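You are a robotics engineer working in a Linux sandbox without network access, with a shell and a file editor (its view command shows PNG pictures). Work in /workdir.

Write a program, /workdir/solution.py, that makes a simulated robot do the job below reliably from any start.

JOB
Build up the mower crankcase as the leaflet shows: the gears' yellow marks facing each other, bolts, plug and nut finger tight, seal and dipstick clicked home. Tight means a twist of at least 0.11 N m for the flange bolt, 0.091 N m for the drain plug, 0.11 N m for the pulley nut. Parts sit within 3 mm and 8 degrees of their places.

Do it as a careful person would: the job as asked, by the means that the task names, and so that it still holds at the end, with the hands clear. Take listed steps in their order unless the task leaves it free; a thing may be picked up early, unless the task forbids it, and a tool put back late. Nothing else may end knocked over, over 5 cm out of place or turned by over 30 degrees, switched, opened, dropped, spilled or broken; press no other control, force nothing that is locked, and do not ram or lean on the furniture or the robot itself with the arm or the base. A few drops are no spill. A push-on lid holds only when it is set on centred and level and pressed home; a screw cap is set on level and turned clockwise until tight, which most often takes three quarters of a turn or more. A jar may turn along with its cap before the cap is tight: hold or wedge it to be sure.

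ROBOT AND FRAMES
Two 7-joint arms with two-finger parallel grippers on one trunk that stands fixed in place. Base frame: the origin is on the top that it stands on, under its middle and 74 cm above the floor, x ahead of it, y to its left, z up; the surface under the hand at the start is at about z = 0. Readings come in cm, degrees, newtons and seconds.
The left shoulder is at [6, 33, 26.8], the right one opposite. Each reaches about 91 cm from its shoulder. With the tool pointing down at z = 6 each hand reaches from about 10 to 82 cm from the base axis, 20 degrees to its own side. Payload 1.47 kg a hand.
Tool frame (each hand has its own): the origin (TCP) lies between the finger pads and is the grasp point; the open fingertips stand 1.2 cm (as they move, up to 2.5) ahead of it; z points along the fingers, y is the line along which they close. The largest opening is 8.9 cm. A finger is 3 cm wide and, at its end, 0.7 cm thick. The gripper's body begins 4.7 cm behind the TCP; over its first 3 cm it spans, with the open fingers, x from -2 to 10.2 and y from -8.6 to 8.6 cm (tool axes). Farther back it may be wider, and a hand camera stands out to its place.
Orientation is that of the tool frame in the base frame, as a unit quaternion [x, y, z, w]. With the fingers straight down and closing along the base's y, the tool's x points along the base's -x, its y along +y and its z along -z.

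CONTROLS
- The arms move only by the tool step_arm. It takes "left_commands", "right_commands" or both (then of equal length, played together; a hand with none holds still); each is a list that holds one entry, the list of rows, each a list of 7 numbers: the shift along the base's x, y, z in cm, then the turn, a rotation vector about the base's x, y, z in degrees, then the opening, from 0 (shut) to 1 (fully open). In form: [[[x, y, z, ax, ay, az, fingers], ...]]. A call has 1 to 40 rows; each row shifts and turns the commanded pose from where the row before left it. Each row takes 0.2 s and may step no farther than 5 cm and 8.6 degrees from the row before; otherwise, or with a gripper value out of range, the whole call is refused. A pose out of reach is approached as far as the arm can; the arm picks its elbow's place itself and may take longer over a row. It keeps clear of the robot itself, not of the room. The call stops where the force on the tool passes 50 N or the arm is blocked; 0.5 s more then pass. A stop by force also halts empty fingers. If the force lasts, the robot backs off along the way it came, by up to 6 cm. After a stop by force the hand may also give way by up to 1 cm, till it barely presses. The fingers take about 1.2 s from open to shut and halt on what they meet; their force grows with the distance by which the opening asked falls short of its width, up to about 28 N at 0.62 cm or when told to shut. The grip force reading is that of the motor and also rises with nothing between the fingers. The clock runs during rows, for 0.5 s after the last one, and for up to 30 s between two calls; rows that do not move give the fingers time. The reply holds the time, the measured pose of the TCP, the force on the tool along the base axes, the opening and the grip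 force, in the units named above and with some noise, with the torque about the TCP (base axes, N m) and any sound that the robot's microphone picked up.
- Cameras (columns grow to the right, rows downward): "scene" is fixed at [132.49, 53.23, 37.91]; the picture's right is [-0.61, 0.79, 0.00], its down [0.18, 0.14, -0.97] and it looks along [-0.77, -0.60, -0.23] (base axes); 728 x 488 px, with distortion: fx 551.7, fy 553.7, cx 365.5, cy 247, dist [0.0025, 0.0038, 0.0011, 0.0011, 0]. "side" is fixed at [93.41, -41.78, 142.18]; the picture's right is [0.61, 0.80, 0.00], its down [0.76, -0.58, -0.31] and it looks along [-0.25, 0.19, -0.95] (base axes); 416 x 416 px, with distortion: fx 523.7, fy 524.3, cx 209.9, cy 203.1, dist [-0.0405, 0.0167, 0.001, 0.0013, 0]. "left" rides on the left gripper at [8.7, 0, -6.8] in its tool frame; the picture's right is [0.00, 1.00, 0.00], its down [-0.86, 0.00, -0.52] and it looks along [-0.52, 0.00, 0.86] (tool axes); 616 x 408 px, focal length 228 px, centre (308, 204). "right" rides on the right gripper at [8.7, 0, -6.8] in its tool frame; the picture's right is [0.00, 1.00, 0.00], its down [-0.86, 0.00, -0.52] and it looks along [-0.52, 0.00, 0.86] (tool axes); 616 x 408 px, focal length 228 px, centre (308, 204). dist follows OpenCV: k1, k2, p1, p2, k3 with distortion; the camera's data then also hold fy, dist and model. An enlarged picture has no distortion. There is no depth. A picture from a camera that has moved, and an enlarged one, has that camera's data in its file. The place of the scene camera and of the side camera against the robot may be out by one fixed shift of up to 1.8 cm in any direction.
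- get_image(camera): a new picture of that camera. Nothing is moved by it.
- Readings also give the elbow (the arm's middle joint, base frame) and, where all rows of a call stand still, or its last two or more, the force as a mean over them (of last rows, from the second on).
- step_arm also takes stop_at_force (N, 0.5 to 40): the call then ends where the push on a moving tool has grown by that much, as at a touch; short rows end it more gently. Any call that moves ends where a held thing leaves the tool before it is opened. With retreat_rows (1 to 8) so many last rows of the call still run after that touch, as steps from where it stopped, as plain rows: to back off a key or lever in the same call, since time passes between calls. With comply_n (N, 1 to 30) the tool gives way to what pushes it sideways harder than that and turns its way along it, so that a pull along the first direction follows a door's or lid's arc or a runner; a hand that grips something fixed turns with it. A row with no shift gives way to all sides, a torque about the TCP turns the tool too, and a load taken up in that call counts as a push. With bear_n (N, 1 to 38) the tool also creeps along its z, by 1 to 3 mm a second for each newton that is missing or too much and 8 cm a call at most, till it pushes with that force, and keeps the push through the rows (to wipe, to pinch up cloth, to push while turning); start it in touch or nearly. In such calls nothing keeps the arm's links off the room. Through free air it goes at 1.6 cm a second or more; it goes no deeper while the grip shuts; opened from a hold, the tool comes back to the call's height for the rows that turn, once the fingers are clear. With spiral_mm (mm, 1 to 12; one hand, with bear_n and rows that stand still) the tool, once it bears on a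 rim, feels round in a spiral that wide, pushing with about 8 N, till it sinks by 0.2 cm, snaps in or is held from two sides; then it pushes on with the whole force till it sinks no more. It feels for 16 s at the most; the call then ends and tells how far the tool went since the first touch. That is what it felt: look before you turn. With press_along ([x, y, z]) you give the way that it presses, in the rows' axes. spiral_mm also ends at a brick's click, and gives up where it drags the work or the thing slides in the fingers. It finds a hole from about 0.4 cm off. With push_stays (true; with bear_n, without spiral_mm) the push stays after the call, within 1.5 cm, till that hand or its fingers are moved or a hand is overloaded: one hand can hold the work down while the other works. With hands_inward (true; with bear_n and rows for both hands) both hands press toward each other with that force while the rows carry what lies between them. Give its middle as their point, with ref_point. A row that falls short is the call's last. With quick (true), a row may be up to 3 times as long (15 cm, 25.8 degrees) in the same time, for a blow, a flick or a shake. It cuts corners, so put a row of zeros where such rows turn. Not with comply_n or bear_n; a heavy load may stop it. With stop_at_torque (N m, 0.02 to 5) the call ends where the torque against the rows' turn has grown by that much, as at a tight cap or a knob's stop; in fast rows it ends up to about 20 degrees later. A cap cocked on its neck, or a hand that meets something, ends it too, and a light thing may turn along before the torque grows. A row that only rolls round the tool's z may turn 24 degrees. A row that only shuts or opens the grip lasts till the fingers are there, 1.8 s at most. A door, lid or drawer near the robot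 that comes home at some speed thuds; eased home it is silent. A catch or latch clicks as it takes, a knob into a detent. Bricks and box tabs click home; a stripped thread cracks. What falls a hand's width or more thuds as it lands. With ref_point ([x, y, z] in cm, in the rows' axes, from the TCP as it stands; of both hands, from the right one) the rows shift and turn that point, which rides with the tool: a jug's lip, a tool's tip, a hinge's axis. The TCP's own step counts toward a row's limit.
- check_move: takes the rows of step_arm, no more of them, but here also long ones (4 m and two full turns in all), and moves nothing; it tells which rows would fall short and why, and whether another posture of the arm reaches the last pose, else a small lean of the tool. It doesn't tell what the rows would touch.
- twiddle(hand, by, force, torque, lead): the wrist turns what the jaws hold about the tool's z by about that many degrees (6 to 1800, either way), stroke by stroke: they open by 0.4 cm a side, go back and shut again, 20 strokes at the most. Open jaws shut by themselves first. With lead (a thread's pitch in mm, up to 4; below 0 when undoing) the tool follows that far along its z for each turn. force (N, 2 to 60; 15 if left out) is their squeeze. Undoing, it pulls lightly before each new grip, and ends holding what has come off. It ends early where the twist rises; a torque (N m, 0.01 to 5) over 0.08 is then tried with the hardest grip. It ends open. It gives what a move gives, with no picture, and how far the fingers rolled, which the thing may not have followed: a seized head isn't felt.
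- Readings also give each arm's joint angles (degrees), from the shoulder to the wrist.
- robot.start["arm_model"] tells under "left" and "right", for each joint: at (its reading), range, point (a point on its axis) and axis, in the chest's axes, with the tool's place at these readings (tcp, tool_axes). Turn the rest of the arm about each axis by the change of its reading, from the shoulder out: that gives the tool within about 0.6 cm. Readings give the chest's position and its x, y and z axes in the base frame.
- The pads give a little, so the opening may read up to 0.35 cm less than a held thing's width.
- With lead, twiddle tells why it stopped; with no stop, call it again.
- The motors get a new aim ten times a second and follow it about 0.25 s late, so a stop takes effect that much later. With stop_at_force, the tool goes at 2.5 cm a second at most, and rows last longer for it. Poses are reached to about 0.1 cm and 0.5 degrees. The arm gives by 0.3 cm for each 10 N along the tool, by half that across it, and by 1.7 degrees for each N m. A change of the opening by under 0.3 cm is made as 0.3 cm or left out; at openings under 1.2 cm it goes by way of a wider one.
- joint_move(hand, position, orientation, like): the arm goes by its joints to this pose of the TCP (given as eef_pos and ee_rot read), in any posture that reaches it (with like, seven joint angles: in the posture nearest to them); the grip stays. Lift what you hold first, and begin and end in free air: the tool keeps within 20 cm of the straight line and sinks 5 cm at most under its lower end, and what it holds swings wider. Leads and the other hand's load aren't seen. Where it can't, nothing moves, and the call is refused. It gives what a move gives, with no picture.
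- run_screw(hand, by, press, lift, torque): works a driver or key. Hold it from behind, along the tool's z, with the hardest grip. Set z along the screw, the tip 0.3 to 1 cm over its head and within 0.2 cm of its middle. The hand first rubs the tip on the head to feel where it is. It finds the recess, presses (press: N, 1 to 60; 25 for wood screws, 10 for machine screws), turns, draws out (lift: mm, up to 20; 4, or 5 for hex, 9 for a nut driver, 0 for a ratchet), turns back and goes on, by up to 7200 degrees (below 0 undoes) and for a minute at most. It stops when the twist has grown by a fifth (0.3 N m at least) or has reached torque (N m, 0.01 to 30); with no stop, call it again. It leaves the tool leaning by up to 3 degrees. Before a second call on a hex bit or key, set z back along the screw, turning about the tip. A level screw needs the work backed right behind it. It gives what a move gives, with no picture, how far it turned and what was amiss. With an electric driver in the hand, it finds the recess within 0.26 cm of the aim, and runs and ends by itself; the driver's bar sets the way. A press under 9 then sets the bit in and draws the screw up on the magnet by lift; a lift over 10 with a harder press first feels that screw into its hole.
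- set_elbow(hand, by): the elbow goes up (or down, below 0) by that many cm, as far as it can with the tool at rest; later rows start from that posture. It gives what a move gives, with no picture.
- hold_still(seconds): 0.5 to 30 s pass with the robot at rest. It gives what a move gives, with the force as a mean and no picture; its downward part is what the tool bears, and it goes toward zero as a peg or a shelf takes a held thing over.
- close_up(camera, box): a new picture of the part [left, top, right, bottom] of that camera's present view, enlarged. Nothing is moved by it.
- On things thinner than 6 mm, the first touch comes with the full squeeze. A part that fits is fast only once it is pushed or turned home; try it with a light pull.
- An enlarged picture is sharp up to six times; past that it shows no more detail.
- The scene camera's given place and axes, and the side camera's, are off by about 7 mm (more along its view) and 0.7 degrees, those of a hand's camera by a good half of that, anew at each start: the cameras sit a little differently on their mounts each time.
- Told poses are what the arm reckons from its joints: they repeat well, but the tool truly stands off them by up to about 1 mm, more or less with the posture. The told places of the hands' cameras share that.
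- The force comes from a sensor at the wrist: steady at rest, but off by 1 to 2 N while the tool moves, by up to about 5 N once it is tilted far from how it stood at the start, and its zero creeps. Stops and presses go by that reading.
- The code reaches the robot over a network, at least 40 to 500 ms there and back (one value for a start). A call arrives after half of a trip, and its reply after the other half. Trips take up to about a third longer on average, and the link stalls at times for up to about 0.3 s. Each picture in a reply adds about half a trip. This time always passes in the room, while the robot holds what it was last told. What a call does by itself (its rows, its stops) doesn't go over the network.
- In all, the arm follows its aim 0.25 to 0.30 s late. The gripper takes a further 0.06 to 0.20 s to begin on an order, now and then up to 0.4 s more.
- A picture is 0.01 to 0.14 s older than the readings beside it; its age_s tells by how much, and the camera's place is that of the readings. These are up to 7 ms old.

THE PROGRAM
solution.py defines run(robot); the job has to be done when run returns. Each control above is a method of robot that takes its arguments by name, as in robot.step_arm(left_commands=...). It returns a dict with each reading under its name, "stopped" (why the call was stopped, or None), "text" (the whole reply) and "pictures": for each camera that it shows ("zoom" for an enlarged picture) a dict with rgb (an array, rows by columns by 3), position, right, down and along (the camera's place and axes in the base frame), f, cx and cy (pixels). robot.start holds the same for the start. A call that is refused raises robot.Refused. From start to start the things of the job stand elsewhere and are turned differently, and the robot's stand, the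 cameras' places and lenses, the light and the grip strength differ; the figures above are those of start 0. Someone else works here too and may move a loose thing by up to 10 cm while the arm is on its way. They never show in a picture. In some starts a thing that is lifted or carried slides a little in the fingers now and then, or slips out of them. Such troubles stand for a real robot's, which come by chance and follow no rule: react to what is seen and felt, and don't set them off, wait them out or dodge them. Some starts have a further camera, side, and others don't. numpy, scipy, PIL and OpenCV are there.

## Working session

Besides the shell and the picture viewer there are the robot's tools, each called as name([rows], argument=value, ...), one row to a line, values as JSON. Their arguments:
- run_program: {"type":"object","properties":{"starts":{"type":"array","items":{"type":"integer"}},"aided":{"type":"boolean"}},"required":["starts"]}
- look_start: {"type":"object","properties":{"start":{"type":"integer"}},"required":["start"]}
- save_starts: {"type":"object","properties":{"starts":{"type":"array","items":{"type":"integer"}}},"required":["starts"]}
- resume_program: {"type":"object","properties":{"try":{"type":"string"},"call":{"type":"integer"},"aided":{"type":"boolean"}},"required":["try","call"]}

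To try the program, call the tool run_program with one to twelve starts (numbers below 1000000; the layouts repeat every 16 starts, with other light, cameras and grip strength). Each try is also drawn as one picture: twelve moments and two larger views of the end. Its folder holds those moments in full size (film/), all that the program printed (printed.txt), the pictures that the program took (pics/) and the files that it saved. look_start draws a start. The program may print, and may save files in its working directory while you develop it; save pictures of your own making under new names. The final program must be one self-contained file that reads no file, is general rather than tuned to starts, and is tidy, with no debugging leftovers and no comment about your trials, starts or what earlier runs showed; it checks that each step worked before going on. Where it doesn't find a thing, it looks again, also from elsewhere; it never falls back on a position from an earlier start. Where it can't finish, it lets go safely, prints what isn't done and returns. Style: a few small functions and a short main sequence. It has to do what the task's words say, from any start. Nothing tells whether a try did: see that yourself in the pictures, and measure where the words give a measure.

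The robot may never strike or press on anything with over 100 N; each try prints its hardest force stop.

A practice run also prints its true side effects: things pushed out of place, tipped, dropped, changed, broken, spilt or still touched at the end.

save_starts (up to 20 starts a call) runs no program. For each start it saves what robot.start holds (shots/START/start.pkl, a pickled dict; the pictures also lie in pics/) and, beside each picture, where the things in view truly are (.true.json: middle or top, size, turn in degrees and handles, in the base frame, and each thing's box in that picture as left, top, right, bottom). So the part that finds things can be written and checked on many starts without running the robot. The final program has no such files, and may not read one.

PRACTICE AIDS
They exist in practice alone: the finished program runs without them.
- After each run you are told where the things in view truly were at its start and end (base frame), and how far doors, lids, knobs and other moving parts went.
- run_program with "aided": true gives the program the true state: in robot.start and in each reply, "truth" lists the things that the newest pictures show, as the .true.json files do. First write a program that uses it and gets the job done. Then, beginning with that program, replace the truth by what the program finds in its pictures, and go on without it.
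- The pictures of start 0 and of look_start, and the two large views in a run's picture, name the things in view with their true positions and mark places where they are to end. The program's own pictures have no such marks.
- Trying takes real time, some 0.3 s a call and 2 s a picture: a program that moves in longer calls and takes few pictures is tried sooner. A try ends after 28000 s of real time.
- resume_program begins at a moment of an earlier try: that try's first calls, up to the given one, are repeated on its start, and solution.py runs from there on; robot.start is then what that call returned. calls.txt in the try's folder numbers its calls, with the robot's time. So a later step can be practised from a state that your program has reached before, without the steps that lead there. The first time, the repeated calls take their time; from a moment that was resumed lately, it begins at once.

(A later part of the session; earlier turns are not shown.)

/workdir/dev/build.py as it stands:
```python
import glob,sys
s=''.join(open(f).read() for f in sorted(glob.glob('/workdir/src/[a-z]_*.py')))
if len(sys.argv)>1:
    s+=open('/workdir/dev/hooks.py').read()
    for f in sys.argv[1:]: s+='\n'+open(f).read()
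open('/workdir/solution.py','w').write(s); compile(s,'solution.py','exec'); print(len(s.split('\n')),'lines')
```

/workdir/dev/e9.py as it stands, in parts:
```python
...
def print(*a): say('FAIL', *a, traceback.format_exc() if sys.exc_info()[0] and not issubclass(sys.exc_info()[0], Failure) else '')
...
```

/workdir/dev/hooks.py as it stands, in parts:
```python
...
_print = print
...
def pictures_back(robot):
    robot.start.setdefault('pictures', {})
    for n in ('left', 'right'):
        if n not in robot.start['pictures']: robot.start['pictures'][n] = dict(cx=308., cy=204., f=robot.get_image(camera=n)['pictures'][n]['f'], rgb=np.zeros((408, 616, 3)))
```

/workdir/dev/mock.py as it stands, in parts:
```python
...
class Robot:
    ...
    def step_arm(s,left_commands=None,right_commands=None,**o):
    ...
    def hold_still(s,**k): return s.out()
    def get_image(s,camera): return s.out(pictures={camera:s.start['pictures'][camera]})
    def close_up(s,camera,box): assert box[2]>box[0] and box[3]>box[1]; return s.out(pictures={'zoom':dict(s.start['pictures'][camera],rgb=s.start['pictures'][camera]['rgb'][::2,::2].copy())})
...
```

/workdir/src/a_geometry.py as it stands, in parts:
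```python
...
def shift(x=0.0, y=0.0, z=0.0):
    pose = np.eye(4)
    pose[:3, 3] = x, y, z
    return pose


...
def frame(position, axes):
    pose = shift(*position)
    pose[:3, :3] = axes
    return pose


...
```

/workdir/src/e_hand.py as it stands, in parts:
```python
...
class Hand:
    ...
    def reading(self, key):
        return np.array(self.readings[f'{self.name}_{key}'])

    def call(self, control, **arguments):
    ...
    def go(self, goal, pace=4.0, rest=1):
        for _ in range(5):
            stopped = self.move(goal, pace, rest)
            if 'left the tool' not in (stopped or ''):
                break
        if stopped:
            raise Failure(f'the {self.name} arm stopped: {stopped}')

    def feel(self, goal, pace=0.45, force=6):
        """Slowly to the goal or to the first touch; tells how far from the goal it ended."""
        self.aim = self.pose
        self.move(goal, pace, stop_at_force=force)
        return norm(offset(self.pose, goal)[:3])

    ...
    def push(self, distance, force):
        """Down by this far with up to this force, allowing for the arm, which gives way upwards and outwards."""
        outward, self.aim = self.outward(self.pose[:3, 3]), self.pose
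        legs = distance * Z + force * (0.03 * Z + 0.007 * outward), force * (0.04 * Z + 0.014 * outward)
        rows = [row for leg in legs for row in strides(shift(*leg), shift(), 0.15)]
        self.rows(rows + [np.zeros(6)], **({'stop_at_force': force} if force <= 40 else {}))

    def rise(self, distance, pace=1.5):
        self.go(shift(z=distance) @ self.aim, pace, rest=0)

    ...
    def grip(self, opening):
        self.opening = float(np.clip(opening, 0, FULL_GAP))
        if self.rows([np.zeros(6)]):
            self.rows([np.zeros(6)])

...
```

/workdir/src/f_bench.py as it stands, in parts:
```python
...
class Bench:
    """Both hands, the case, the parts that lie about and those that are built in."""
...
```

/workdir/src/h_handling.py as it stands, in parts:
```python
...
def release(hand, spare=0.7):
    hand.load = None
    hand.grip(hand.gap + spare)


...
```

```bash
cd /workdir && cat > solution.py <<'EOF'
def run(robot):
    print({k: robot.start[k] for k in robot.start if 'gap' in k or 'eef' in k or 'force' in k})
    raise SystemError('partial test only')
EOF
```

```text
(no output)
```

resume_program(try="030_start96", call=554, aided=true)

```text
start 96: the program crashed; ended at 892 s after 0 calls; force stops 0; side effects: en gasket is still touched; picture: runs/032_start96/film.png
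truly, at the start (base frame, cm): crank gear middle [64.8, -40.5, 1.9], turned -107.0 degrees; camshaft middle [55.0, -35.6, 4.0], turned 12.0 degrees; governor gear middle [61.9, -23.5, 1.7], turned 67.0 degrees; governor spool middle [46.5, -50.9, 1.9], turned 157.0 degrees; thrust washer middle [54.5, -26.5, 2.0], turned 90.0 degrees; crank bearing middle [63.8, -49.0, 1.6], turned 28.0 degrees; dowel pin middle [60.6, -17.8, 2.2], turned -38.0 degrees; dowel pin middle [66.4, -29.0, 1.2], turned -76.0 degrees; case gasket middle [41.5, -37.5, 2.1], turned 90.0 degrees; sump cover middle [43.0, 28.9, 2.6], turned -85.0 degrees; drive pulley middle [42.5, 10.8, 2.0], turned -102.0 degrees; pulley washer middle [54.5, 23.0, 2.1], turned 90.0 degrees; flange bolt middle [66.0, -7.2, 1.3], turned 35.0 degrees; flange bolt middle [63.5, -0.2, 1.7], turned 92.0 degrees; flange bolt middle [50.4, 4.9, 1.7], turned 30.0 degrees; flange bolt middle [58.5, 8.6, 1.7], turned -57.0 degrees
truly, at the end (base frame, cm): crank gear middle [49.5, -11.8, 8.5], turned 90.0 degrees; camshaft middle [49.5, -6.4, 7.9], turned 90.0 degrees; governor gear middle [49.5, -15.4, 8.3], turned -69.0 degrees; governor spool middle [49.5, -15.4, 9.9], turned 127.0 degrees; thrust washer middle [49.6, -11.9, 9.5], turned 148.0 degrees; crank bearing middle [49.6, -11.8, 10.2], turned 117.0 degrees; dowel pin middle [43.6, -13.9, 9.9], turned -31.0 degrees; dowel pin middle [55.6, -6.0, 9.7], turned -46.0 degrees; case gasket middle [41.4, -37.7, 8.1], turned 90.0 degrees; sump cover middle [43.0, 28.9, 2.6], turned -85.0 degrees; drive pulley middle [42.5, 10.8, 2.0], turned -102.0 degrees; pulley washer middle [54.5, 23.0, 2.1], turned 90.0 degrees; flange bolt middle [66.1, -7.3, 1.3],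 turned 23.0 degrees; flange bolt middle [63.5, -0.2, 1.7], turned 92.0 degrees; flange bolt middle [50.5, 4.9, 1.7], turned 30.0 degrees; flange bolt middle [58.5, 8.6, 1.7], turned -57.0 degrees
{'left_eef_pos': [43.98, 47.98, 30.0], 'left_ft_force': [-0.4, 0.1, 0.8], 'left_finger_gap': 1.96, 'left_gripper_force': 0.1, 'right_eef_pos': [41.52, -48.32, 8.09], 'right_ft_force': [-1.0, 0.7, 0.0], 'right_finger_gap': 0.15, 'right_gripper_force': 23.9}
Traceback (most recent call last):
  File "solution.py", line 3, in run
    raise SystemError('partial test only')
SystemError: partial test only
```

```bash
cd /workdir; cat runs/030_start96/printed.txt | head -20; sed -n 590,680p runs/030_start96/calls.txt | awk '{printf "%s:%s:%s  ", $1,$2,substr($4,1,5)} END{print ""}'; sed -n 680,900p runs/030_start96/calls.txt | grep -n twiddle; cat /tmp/src_030/i_gasket.py | sed -n 62,80p
```

```text
the bolt lies badly; trying again
the seal slipped out of the fingers; trying again
the seal slipped out of the fingers; trying again
the seal is nowhere to be seen; trying again
the seal is nowhere to be seen; trying again
the seal is nowhere to be seen; trying again
the seal is nowhere to be seen; trying again
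the seal is nowhere to be seen; trying again
the seal is nowhere to be seen; trying again
the seal is nowhere to be seen; trying again
the seal is nowhere to be seen; trying again
the seal is nowhere to be seen; trying again
the seal is nowhere to be seen; trying again
the seal is nowhere to be seen; trying again
the seal is nowhere to be seen; trying again
Stopped: the seal could not be built in. Not done: seal, dipstick, drain plug, pulley, pulley washer, nut
590:948.9:joint  591:950.0:step_  592:950.2:close  593:952.9:step_  594:954.9:step_  595:957.0:step_  596:957.2:close  597:958.9:step_  598:961.2:joint  599:963.5:joint  600:964.6:step_  601:964.8:close  602:965.1:close  603:966.6:step_  604:970.1:step_  605:971.2:step_  606:972.8:step_  607:985.7:step_  608:987.1:step_  609:995.0:step_  610:996.3:step_  611:996.5:close  612:998.6:step_  613:999.9:step_  614:1001.0:step_  615:1003.8:joint  616:1005.8:joint  617:1007.7:step_  618:1010.0:joint  619:1011.1:step_  620:1011.2:close  621:1012.8:joint  622:1013.9:step_  623:1014.1:close  624:1015.4:step_  625:1017.0:joint  626:1018.1:step_  627:1018.2:close  628:1021.3:joint  629:1023.2:step_  630:1025.8:joint  631:1027.0:step_  632:1027.1:close  633:1028.2:step_  634:1029.5:joint  635:1030.6:step_  636:1030.8:close  637:1034.7:step_  638:1037.7:joint  639:1039.6:step_  640:1041.9:joint  641:1043.5:step_  642:1043.6:close  643:1046.3:step_  644:1047.8:step_  645:1049.7:step_  646:1049.9:close  647:1051.7:step_  648:1054.6:joint  649:1055.9:step_  650:1057.2:step_  651:1059.6:joint  652:1061.9:joint  653:1063.0:step_  654:1063.2:close  655:1065.1:step_  656:1065.3:close  657:1066.4:step_  658:1068.3:step_  659:1070.0:step_  660:1071.4:step_  661:1073.3:step_  662:1074.4:step_  663:1074.6:close  664:1077.2:joint  665:1078.3:step_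  666:1079.7:step_  667:1081.8:joint  668:1084.0:joint  669:1085.5:step_  670:1085.6:close  671:1086.0:close  672:1087.3:step_  673:1088.4:step_  674:1091.5:step_  675:1091.8:close  676:1153.2:twidd  677:1218.5:twidd  678:1219.8:step_  679:1222.6:joint  680:1223.7:step_  
57:736 1365.1 s twiddle
58:737 1440.2 s twiddle
133:812 1613.5 s twiddle
134:813 1680.4 s twiddle

def lay_gasket(bench, hand, seat):
    """Sets the gasket on the dowels, its far end on the rim, and draws the lower finger out."""
    watcher = bench.other(hand)
    pose = min(seat.poses(hand.case), key=lambda pose: strain(hand, shift(z=1) @ pose @ inv(hand.load.pose)))
    tool = pose @ inv(hand.load.pose)
    pose = shift(z=0.47) @ nudge(pose, np.r_[0, 0, 0, 2.5 * np.cross(Z, tool[:3, 2])])
    bench.bring(hand, shift(z=seat.top + 1.5 - RIM) @ tool)
    seat.served = True
    hand.feel(shift(z=1.6) @ pose @ inv(hand.load.pose))
    watcher.travel(downward(carry(bench.case, (-7, 0, 28)), 180, 15), bench.relief())
    for height in (1.3, 0):
        watch(hand, watcher)
        hand.feel(shift(z=height) @ pose @ inv(hand.load.pose), 0.15, 4)
    release(hand, 0.35)
    hand.back_off(4)
    bench.park(watcher)
```

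resume_program(try="030_start96", call=570, aided=true)

```text
start 96: the program crashed; ended at 923 s after 0 calls; force stops 0; side effects: en gasket broken; picture: runs/033_start96/film.png
truly, at the start (base frame, cm): crank gear middle [64.8, -40.5, 1.9], turned -107.0 degrees; camshaft middle [55.0, -35.6, 4.0], turned 12.0 degrees; governor gear middle [61.9, -23.5, 1.7], turned 67.0 degrees; governor spool middle [46.5, -50.9, 1.9], turned 157.0 degrees; thrust washer middle [54.5, -26.5, 2.0], turned 90.0 degrees; crank bearing middle [63.8, -49.0, 1.6], turned 28.0 degrees; dowel pin middle [60.6, -17.8, 2.2], turned -38.0 degrees; dowel pin middle [66.4, -29.0, 1.2], turned -76.0 degrees; case gasket middle [41.5, -37.5, 2.1], turned 90.0 degrees; sump cover middle [43.0, 28.9, 2.6], turned -85.0 degrees; drive pulley middle [42.5, 10.8, 2.0], turned -102.0 degrees; pulley washer middle [54.5, 23.0, 2.1], turned 90.0 degrees; flange bolt middle [66.0, -7.2, 1.3], turned 35.0 degrees; flange bolt middle [63.5, -0.2, 1.7], turned 92.0 degrees; flange bolt middle [50.4, 4.9, 1.7], turned 30.0 degrees; flange bolt middle [58.5, 8.6, 1.7], turned -57.0 degrees
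truly, at the end (base frame, cm): crank gear middle [49.5, -11.8, 8.5], turned 90.0 degrees; camshaft middle [49.5, -6.4, 7.9], turned 90.0 degrees; governor gear middle [49.5, -15.4, 8.3], turned -69.0 degrees; governor spool middle [49.5, -15.4, 9.9], turned 127.0 degrees; thrust washer middle [49.6, -11.9, 9.5], turned 148.0 degrees; crank bearing middle [49.6, -11.8, 10.2], turned 117.0 degrees; dowel pin middle [43.5, -14.1, 9.9], turned -31.0 degrees; dowel pin middle [55.6, -6.1, 9.8], turned -44.0 degrees; case gasket middle [49.5, -10.1, 9.6], turned 90.0 degrees; sump cover middle [43.0, 28.9, 2.6], turned -85.0 degrees; drive pulley middle [42.5, 10.8, 2.0], turned -102.0 degrees; pulley washer middle [54.5, 23.0, 2.1], turned 90.0 degrees; flange bolt middle [66.1, -7.3, 1.3], turned 23.0 degrees; flange bolt middle [63.5, -0.2, 1.7], turned 92.0 degrees; flange bolt middle [50.5, 4.9, 1.7], turned 30.0 degrees; flange bolt middle [58.5, 8.6, 1.7], turned -57.0 degrees
{'left_eef_pos': [43.99, 48.02, 29.95], 'left_ft_force': [-0.4, 0.2, 0.6], 'left_finger_gap': 1.96, 'left_gripper_force': 0.1, 'right_eef_pos': [49.42, -24.66, 12.61], 'right_ft_force': [-1.3, 0.6, 0.3], 'right_finger_gap': 0.6, 'right_gripper_force': 0.0}
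Traceback (most recent call last):
  File "solution.py", line 3, in run
    raise SystemError('partial test only')
SystemError: partial test only
```

```bash
cd /workdir && cat > solution.py <<'EOF'
def run(robot):
    print({k: robot.start[k] for k in robot.start if k.startswith('right') and 'joint' not in k}, robot.start['stopped'])
    robot.get_image(camera='right')
    r = robot.close_up(camera='right', box=[200, 100, 420, 330])
    r = robot.close_up(camera='left', box=[200, 60, 460, 300])
    print([t for t in r.get('truth', []) if 'gasket' in t['name'] or 'dowel' in t['name']])
    raise SystemError('partial test only')
EOF
```

```text
(no output)
```

resume_program(try="030_start96", call=564, aided=true)

```text
start 96: the program crashed; ended at 912 s after 3 calls; force stops 0; side effects: en gasket is still touched; picture: runs/034_start96/film.png
truly, at the start (base frame, cm): crank gear middle [64.8, -40.5, 1.9], turned -107.0 degrees; camshaft middle [55.0, -35.6, 4.0], turned 12.0 degrees; governor gear middle [61.9, -23.5, 1.7], turned 67.0 degrees; governor spool middle [46.5, -50.9, 1.9], turned 157.0 degrees; thrust washer middle [54.5, -26.5, 2.0], turned 90.0 degrees; crank bearing middle [63.8, -49.0, 1.6], turned 28.0 degrees; dowel pin middle [60.6, -17.8, 2.2], turned -38.0 degrees; dowel pin middle [66.4, -29.0, 1.2], turned -76.0 degrees; case gasket middle [41.5, -37.5, 2.1], turned 90.0 degrees; sump cover middle [43.0, 28.9, 2.6], turned -85.0 degrees; drive pulley middle [42.5, 10.8, 2.0], turned -102.0 degrees; pulley washer middle [54.5, 23.0, 2.1], turned 90.0 degrees; flange bolt middle [66.0, -7.2, 1.3], turned 35.0 degrees; flange bolt middle [63.5, -0.2, 1.7], turned 92.0 degrees; flange bolt middle [50.4, 4.9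, 1.7], turned 30.0 degrees; flange bolt middle [58.5, 8.6, 1.7], turned -57.0 degrees
truly, at the end (base frame, cm): crank gear middle [49.5, -11.8, 8.5], turned 90.0 degrees; camshaft middle [49.5, -6.4, 7.9], turned 90.0 degrees; governor gear middle [49.5, -15.4, 8.3], turned -69.0 degrees; governor spool middle [49.5, -15.4, 9.9], turned 127.0 degrees; thrust washer middle [49.6, -11.9, 9.5], turned 148.0 degrees; crank bearing middle [49.6, -11.8, 10.2], turned 117.0 degrees; dowel pin middle [43.5, -13.9, 9.9], turned -31.0 degrees; dowel pin middle [55.6, -6.0, 9.7], turned -46.0 degrees; case gasket middle [49.6, -10.0, 11.5], turned 90.0 degrees; sump cover middle [43.0, 28.9, 2.6], turned -85.0 degrees; drive pulley middle [42.5, 10.8, 2.0], turned -102.0 degrees; pulley washer middle [54.5, 23.0, 2.1], turned 90.0 degrees; flange bolt middle [66.1, -7.3, 1.3], turned 23.0 degrees; flange bolt middle [63.5, -0.2, 1.7], turned 92.0 degrees; flange bolt middle [50.5, 4.9, 1.7], turned 30.0 degrees; flange bolt middle [58.5, 8.6, 1.7], turned -57.0 degrees
{'right_eef_pos': [49.53, -20.57, 10.47], 'right_ee_rot': [0.719, -0.006, 0.0, -0.695], 'right_ft_force': [0.8, 2.4, 2.6], 'right_ft_torque': [0.09, 0.12, -0.39], 'right_finger_gap': 0.2, 'right_gripper_force': 24.1, 'right_elbow': [26.89, -39.41, 47.0]} None
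[{'name': 'dowel pin', 'centre': [43.5, -13.9, 9.9], 'size': [1.0, 1.0, 2.4], 'yaw': -31.0, 'tilt': 7, 'foot_top_z': [8.6, 11.2]}, {'name': 'dowel pin', 'centre': [55.6, -6.0, 9.7], 'size': [1.0, 1.0, 2.4], 'yaw': -46.0, 'tilt': 3, 'foot_top_z': [8.5, 11.0]}, {'name': 'case gasket', 'centre': [49.6, -10.0, 11.5], 'size': [19.2, 14.3, 0.2], 'yaw': 90.0, 'tilt': 7, 'foot_top_z': [10.2, 12.8]}]
Traceback (most recent call last):
  File "solution.py", line 7, in run
    raise SystemError('partial test only')
SystemError: partial test only
```

resume_program(try="030_start96", call=565, aided=true)

```text
start 96: the program crashed; ended at 914 s after 3 calls; force stops 0; side effects: en gasket is still touched; picture: runs/035_start96/film.png
truly, at the start (base frame, cm): crank gear middle [64.8, -40.5, 1.9], turned -107.0 degrees; camshaft middle [55.0, -35.6, 4.0], turned 12.0 degrees; governor gear middle [61.9, -23.5, 1.7], turned 67.0 degrees; governor spool middle [46.5, -50.9, 1.9], turned 157.0 degrees; thrust washer middle [54.5, -26.5, 2.0], turned 90.0 degrees; crank bearing middle [63.8, -49.0, 1.6], turned 28.0 degrees; dowel pin middle [60.6, -17.8, 2.2], turned -38.0 degrees; dowel pin middle [66.4, -29.0, 1.2], turned -76.0 degrees; case gasket middle [41.5, -37.5, 2.1], turned 90.0 degrees; sump cover middle [43.0, 28.9, 2.6], turned -85.0 degrees; drive pulley middle [42.5, 10.8, 2.0], turned -102.0 degrees; pulley washer middle [54.5, 23.0, 2.1], turned 90.0 degrees; flange bolt middle [66.0, -7.2, 1.3], turned 35.0 degrees; flange bolt middle [63.5, -0.2, 1.7], turned 92.0 degrees; flange bolt middle [50.4, 4.9, 1.7], turned 30.0 degrees; flange bolt middle [58.5, 8.6, 1.7], turned -57.0 degrees
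truly, at the end (base frame, cm): crank gear middle [49.5, -11.8, 8.5], turned 90.0 degrees; camshaft middle [49.5, -6.4, 7.9], turned 90.0 degrees; governor gear middle [49.5, -15.4, 8.3], turned -69.0 degrees; governor spool middle [49.5, -15.4, 9.9], turned 127.0 degrees; thrust washer middle [49.6, -11.9, 9.5], turned 148.0 degrees; crank bearing middle [49.6, -11.8, 10.2], turned 117.0 degrees; dowel pin middle [43.5, -13.9, 9.9], turned -31.0 degrees; dowel pin middle [55.6, -6.0, 9.7], turned -46.0 degrees; case gasket middle [49.7, -9.9, 10.5], turned 90.0 degrees; sump cover middle [43.0, 28.9, 2.6], turned -85.0 degrees; drive pulley middle [42.5, 10.8, 2.0], turned -102.0 degrees; pulley washer middle [54.5, 23.0, 2.1], turned 90.0 degrees; flange bolt middle [66.1, -7.3, 1.3], turned 23.0 degrees; flange bolt middle [63.5, -0.2, 1.7], turned 92.0 degrees; flange bolt middle [50.5, 4.9, 1.7], turned 30.0 degrees; flange bolt middle [58.5, 8.6, 1.7], turned -57.0 degrees
{'right_eef_pos': [49.48, -20.66, 10.42], 'right_ee_rot': [0.721, -0.006, -0.002, -0.693], 'right_ft_force': [-2.2, -1.3, 0.2], 'right_mean force': [-1.4, 0.32, 1.8], 'right_ft_torque': [-0.04, -0.03, -0.15], 'right_finger_gap': 0.15, 'right_gripper_force': 18.6, 'right_elbow': [26.9, -39.4, 47.01]} None
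[{'name': 'dowel pin', 'centre': [43.5, -13.9, 9.9], 'size': [1.0, 1.0, 2.4], 'yaw': -31.0, 'tilt': 7, 'foot_top_z': [8.6, 11.2]}, {'name': 'dowel pin', 'centre': [55.6, -6.0, 9.7], 'size': [1.0, 1.0, 2.4], 'yaw': -46.0, 'tilt': 4, 'foot_top_z': [8.5, 11.0]}, {'name': 'case gasket', 'centre': [49.7, -9.9, 10.5], 'size': [19.2, 14.3, 0.2], 'yaw': 90.0, 'tilt': 1, 'foot_top_z': [10.2, 10.9]}]
Traceback (most recent call last):
  File "solution.py", line 7, in run
    raise SystemError('partial test only')
SystemError: partial test only
```

```bash
cd /workdir && cat > solution.py <<'EOF'
def run(robot):
    def show(tag, r): print(tag, r['time_s'], r['right_eef_pos'], r['right_ft_force'], r['right_finger_gap'], r['right_gripper_force'], r['stopped'])
    show('start', robot.start)
    for _ in range(4): show('wait', robot.hold_still(seconds=0.5))
    show('0.55', robot.step_arm(right_commands=[[[0, 0, 0, 0, 0, 0, 0.55 / 8.88]]]))
    show('0.9', robot.step_arm(right_commands=[[[0, 0, 0, 0, 0, 0, 0.9 / 8.88]]]))
    show('wait', robot.hold_still(seconds=0.5))
    r = robot.close_up(camera='left', box=[200, 60, 460, 300])
    print([t for t in r.get('truth', []) if 'gasket' in t['name'] or 'dowel' in t['name']])
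    raise SystemError('partial test only')
EOF
```

```text
(no output)
```

resume_program(try="030_start96", call=565, aided=true)

```text
start 96: the program crashed; ended at 922 s after 8 calls; force stops 0; side effects: en block is still touched; en gasket is still touched; picture: runs/036_start96/film.png
truly, at the start (base frame, cm): crank gear middle [64.8, -40.5, 1.9], turned -107.0 degrees; camshaft middle [55.0, -35.6, 4.0], turned 12.0 degrees; governor gear middle [61.9, -23.5, 1.7], turned 67.0 degrees; governor spool middle [46.5, -50.9, 1.9], turned 157.0 degrees; thrust washer middle [54.5, -26.5, 2.0], turned 90.0 degrees; crank bearing middle [63.8, -49.0, 1.6], turned 28.0 degrees; dowel pin middle [60.6, -17.8, 2.2], turned -38.0 degrees; dowel pin middle [66.4, -29.0, 1.2], turned -76.0 degrees; case gasket middle [41.5, -37.5, 2.1], turned 90.0 degrees; sump cover middle [43.0, 28.9, 2.6], turned -85.0 degrees; drive pulley middle [42.5, 10.8, 2.0], turned -102.0 degrees; pulley washer middle [54.5, 23.0, 2.1], turned 90.0 degrees; flange bolt middle [66.0, -7.2, 1.3], turned 35.0 degrees; flange bolt middle [63.5, -0.2, 1.7], turned 92.0 degrees; flange bolt middle [50.4, 4.9, 1.7], turned 30.0 degrees; flange bolt middle [58.5, 8.6, 1.7], turned -57.0 degrees
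truly, at the end (base frame, cm): crank gear middle [49.5, -11.8, 8.5], turned 90.0 degrees; camshaft middle [49.5, -6.4, 7.9], turned 90.0 degrees; governor gear middle [49.5, -15.4, 8.3], turned -69.0 degrees; governor spool middle [49.5, -15.4, 9.9], turned 127.0 degrees; thrust washer middle [49.6, -11.9, 9.5], turned 148.0 degrees; crank bearing middle [49.6, -11.8, 10.2], turned 117.0 degrees; dowel pin middle [43.5, -13.9, 9.9], turned -31.0 degrees; dowel pin middle [55.6, -6.0, 9.7], turned -46.0 degrees; case gasket middle [49.6, -9.9, 10.0], turned 90.0 degrees; sump cover middle [43.0, 28.9, 2.6], turned -85.0 degrees; drive pulley middle [42.5, 10.8, 2.0], turned -102.0 degrees; pulley washer middle [54.5, 23.0, 2.1], turned 90.0 degrees; flange bolt middle [66.1, -7.3, 1.3], turned 23.0 degrees; flange bolt middle [63.5, -0.2, 1.7], turned 92.0 degrees; flange bolt middle [50.5, 4.9, 1.7], turned 30.0 degrees; flange bolt middle [58.5, 8.6, 1.7], turned -57.0 degrees
start 913.1 [49.48, -20.66, 10.42] [-2.2, -1.3, 0.2] 0.15 18.6 None
wait 914.3 [49.48, -20.66, 10.43] [-2.5, -1.5, 0.3] 0.15 18.2 None
wait 915.5 [49.48, -20.65, 10.43] [-2.4, -1.2, 0.3] 0.15 18.5 None
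wait 916.7 [49.48, -20.65, 10.43] [-2.5, -1.3, 0.3] 0.15 18.8 None
wait 917.9 [49.48, -20.65, 10.43] [-2.4, -1.2, 0.2] 0.15 18.9 None
0.55 918.8 [49.48, -20.65, 10.43] [-2.4, -1.1, 0.2] 0.15 18.6 None
0.9 920.2 [49.59, -20.52, 10.43] [-0.4, 0.9, 2.1] 0.76 0.2 None
wait 921.4 [49.59, -20.52, 10.43] [-0.1, 1.0, 2.0] 0.76 0.1 None
[{'name': 'dowel pin', 'centre': [43.5, -13.9, 9.9], 'size': [1.0, 1.0, 2.4], 'yaw': -31.0, 'tilt': 7, 'foot_top_z': [8.6, 11.2]}, {'name': 'dowel pin', 'centre': [55.6, -6.0, 9.7], 'size': [1.0, 1.0, 2.4], 'yaw': -46.0, 'tilt': 4, 'foot_top_z': [8.5, 11.0]}, {'name': 'case gasket', 'centre': [49.6, -9.9, 10.0], 'size': [19.2, 14.3, 0.2], 'yaw': 90.0, 'tilt': 2, 'foot_top_z': [9.5, 10.5]}]
Traceback (most recent call last):
  File "solution.py", line 10, in run
    raise SystemError('partial test only')
SystemError: partial test only
```

```bash
cd /workdir && cat > dev/x1.py <<'EOF'
def truth(hand, word):
    r = hand.call('close_up', camera=hand.name, box=[258, 170, 358, 238]) if 0 else hand.call('get_image', camera=hand.name)
    return [(t['centre'], t['tilt'] if 'tilt' in t else 0, t.get('foot_top_z')) for t in r.get('truth', []) if word in t['name'] and t['centre'][2] > 8]
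def run(robot):
    pictures_back(robot); b = Bench(robot); hand = b.hands[1]; hand.opening = 0
    _print('start', truth(hand, 'dowel'), hand.pose[:3, 3])
    hole = np.array([43.45, 1.0, 0])
    release(hand); hand.rise(2.5); _print('released', truth(hand, 'dowel'))
    hand.grip(0)
    pose = frame(hole + 13.4 * Z, hand.pose[:3, :3]) @ shift(y=0.38)
    hand.go(shift(z=1.2) @ pose); hand.feel(shift(z=0.7) @ pose)
    for force in (15, 25, 40, 40):
        hand.push(np.clip(hand.pose[2, 3] - pose[2, 3], 0, 1), force); z = hand.pose[:3, 3].copy(), hand.reading('ft_force'), hand.gap
        hand.go(shift(z=0.9) @ pose, 0.5)
        _print(force, z, truth(hand, 'dowel'))
    hand.rise(4)
    raise SystemError('partial test only')
EOF
python3 dev/build.py dev/x1.py
```

```text
2189 lines
```

resume_program(try="031_start99", call=98, aided=true)

```text
start 99: the program crashed; ended at 215 s after 22 calls; force stops 0; side effects: none; picture: runs/037_start99/film.png
truly, at the start (base frame, cm): crank gear middle [64.3, -28.3, 1.9], turned -18.0 degrees; camshaft middle [59.0, -20.0, 4.2], turned 90.0 degrees; governor gear middle [63.5, -10.6, 1.7], turned -121.0 degrees; governor spool middle [60.7, -35.7, 1.9], turned -154.0 degrees; thrust washer middle [54.5, -11.5, 2.0], turned 90.0 degrees; crank bearing middle [54.0, -28.5, 1.6], turned 90.0 degrees; dowel pin middle [66.2, -5.5, 1.2], turned 22.0 degrees; dowel pin middle [66.7, 15.2, 0.5], turned 77.0 degrees; case gasket middle [41.5, -22.5, 2.1], turned 90.0 degrees; sump cover middle [41.5, 32.4, 2.6], turned 90.0 degrees; drive pulley middle [60.0, 45.1, 2.0], turned 168.0 degrees; pulley washer middle [54.5, 38.0, 2.1], turned 90.0 degrees; flange bolt middle [34.9, 14.8, 1.7], turned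 123.0 degrees; flange bolt middle [61.1, 10.3, 1.7], turned -25.0 degrees; flange bolt middle [57.3, 20.1, 1.7], turned 10.0 degrees; flange bolt middle [62.3, 23.5, 3.1], turned 90.0 degrees
truly, at the end (base frame, cm): crank gear middle [64.3, -28.3, 1.9], turned -18.0 degrees; camshaft middle [59.0, -20.0, 4.2], turned 90.0 degrees; governor gear middle [63.5, -10.6, 1.7], turned -121.0 degrees; governor spool middle [60.7, -35.7, 1.9], turned -154.0 degrees; thrust washer middle [54.5, -11.5, 2.0], turned 90.0 degrees; crank bearing middle [54.0, -28.5, 1.6], turned 90.0 degrees; dowel pin middle [43.5, 1.1, 9.8], turned 59.0 degrees; dowel pin middle [66.8, 15.2, 0.5], turned 77.0 degrees; case gasket middle [41.5, -22.5, 2.1], turned 90.0 degrees; sump cover middle [41.5, 32.4, 2.6], turned 90.0 degrees; drive pulley middle [60.0, 45.1, 2.0], turned 168.0 degrees; pulley washer middle [54.5, 38.0, 2.1], turned 90.0 degrees; flange bolt middle [34.9, 14.8, 1.7], turned 123.0 degrees; flange bolt middle [61.1, 10.3, 1.7], turned -25.0 degrees; flange bolt middle [57.3, 20.1, 1.7], turned 10.0 degrees; flange bolt middle [62.3, 23.5, 3.1], turned 90.0 degrees
start [([43.5, 1.0, 10.1], 2, [8.9, 11.3])] [43.52  1.01 12.83]
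released [([43.5, 1.0, 10.1], 2, [8.9, 11.3])]
15 (array([43.72,  0.78, 13.73]), array([-0.7, -0.9,  1.3]), 0.0) [([43.5, 1.0, 10.1], 4, [8.8, 11.3])]
25 (array([43.71,  0.8 , 13.68]), array([-0.3, -0.3,  0.6]), 0.0) [([43.5, 1.1, 10.0], 7, [8.7, 11.3])]
40 (array([43.84,  0.74, 13.54]), array([-0.1, -0.1, -0.1]), 0.0) [([43.5, 1.0, 9.8], 4, [8.6, 11.1])]
40 (array([43.71,  0.81, 13.42]), array([-0.6, -0.5,  1.5]), 0.0) [([43.5, 1.1, 9.8], 6, [8.5, 11.0])]
Traceback (most recent call last):
  File "solution.py", line 2188, in run
    raise SystemError('partial test only')
SystemError: partial test only
```

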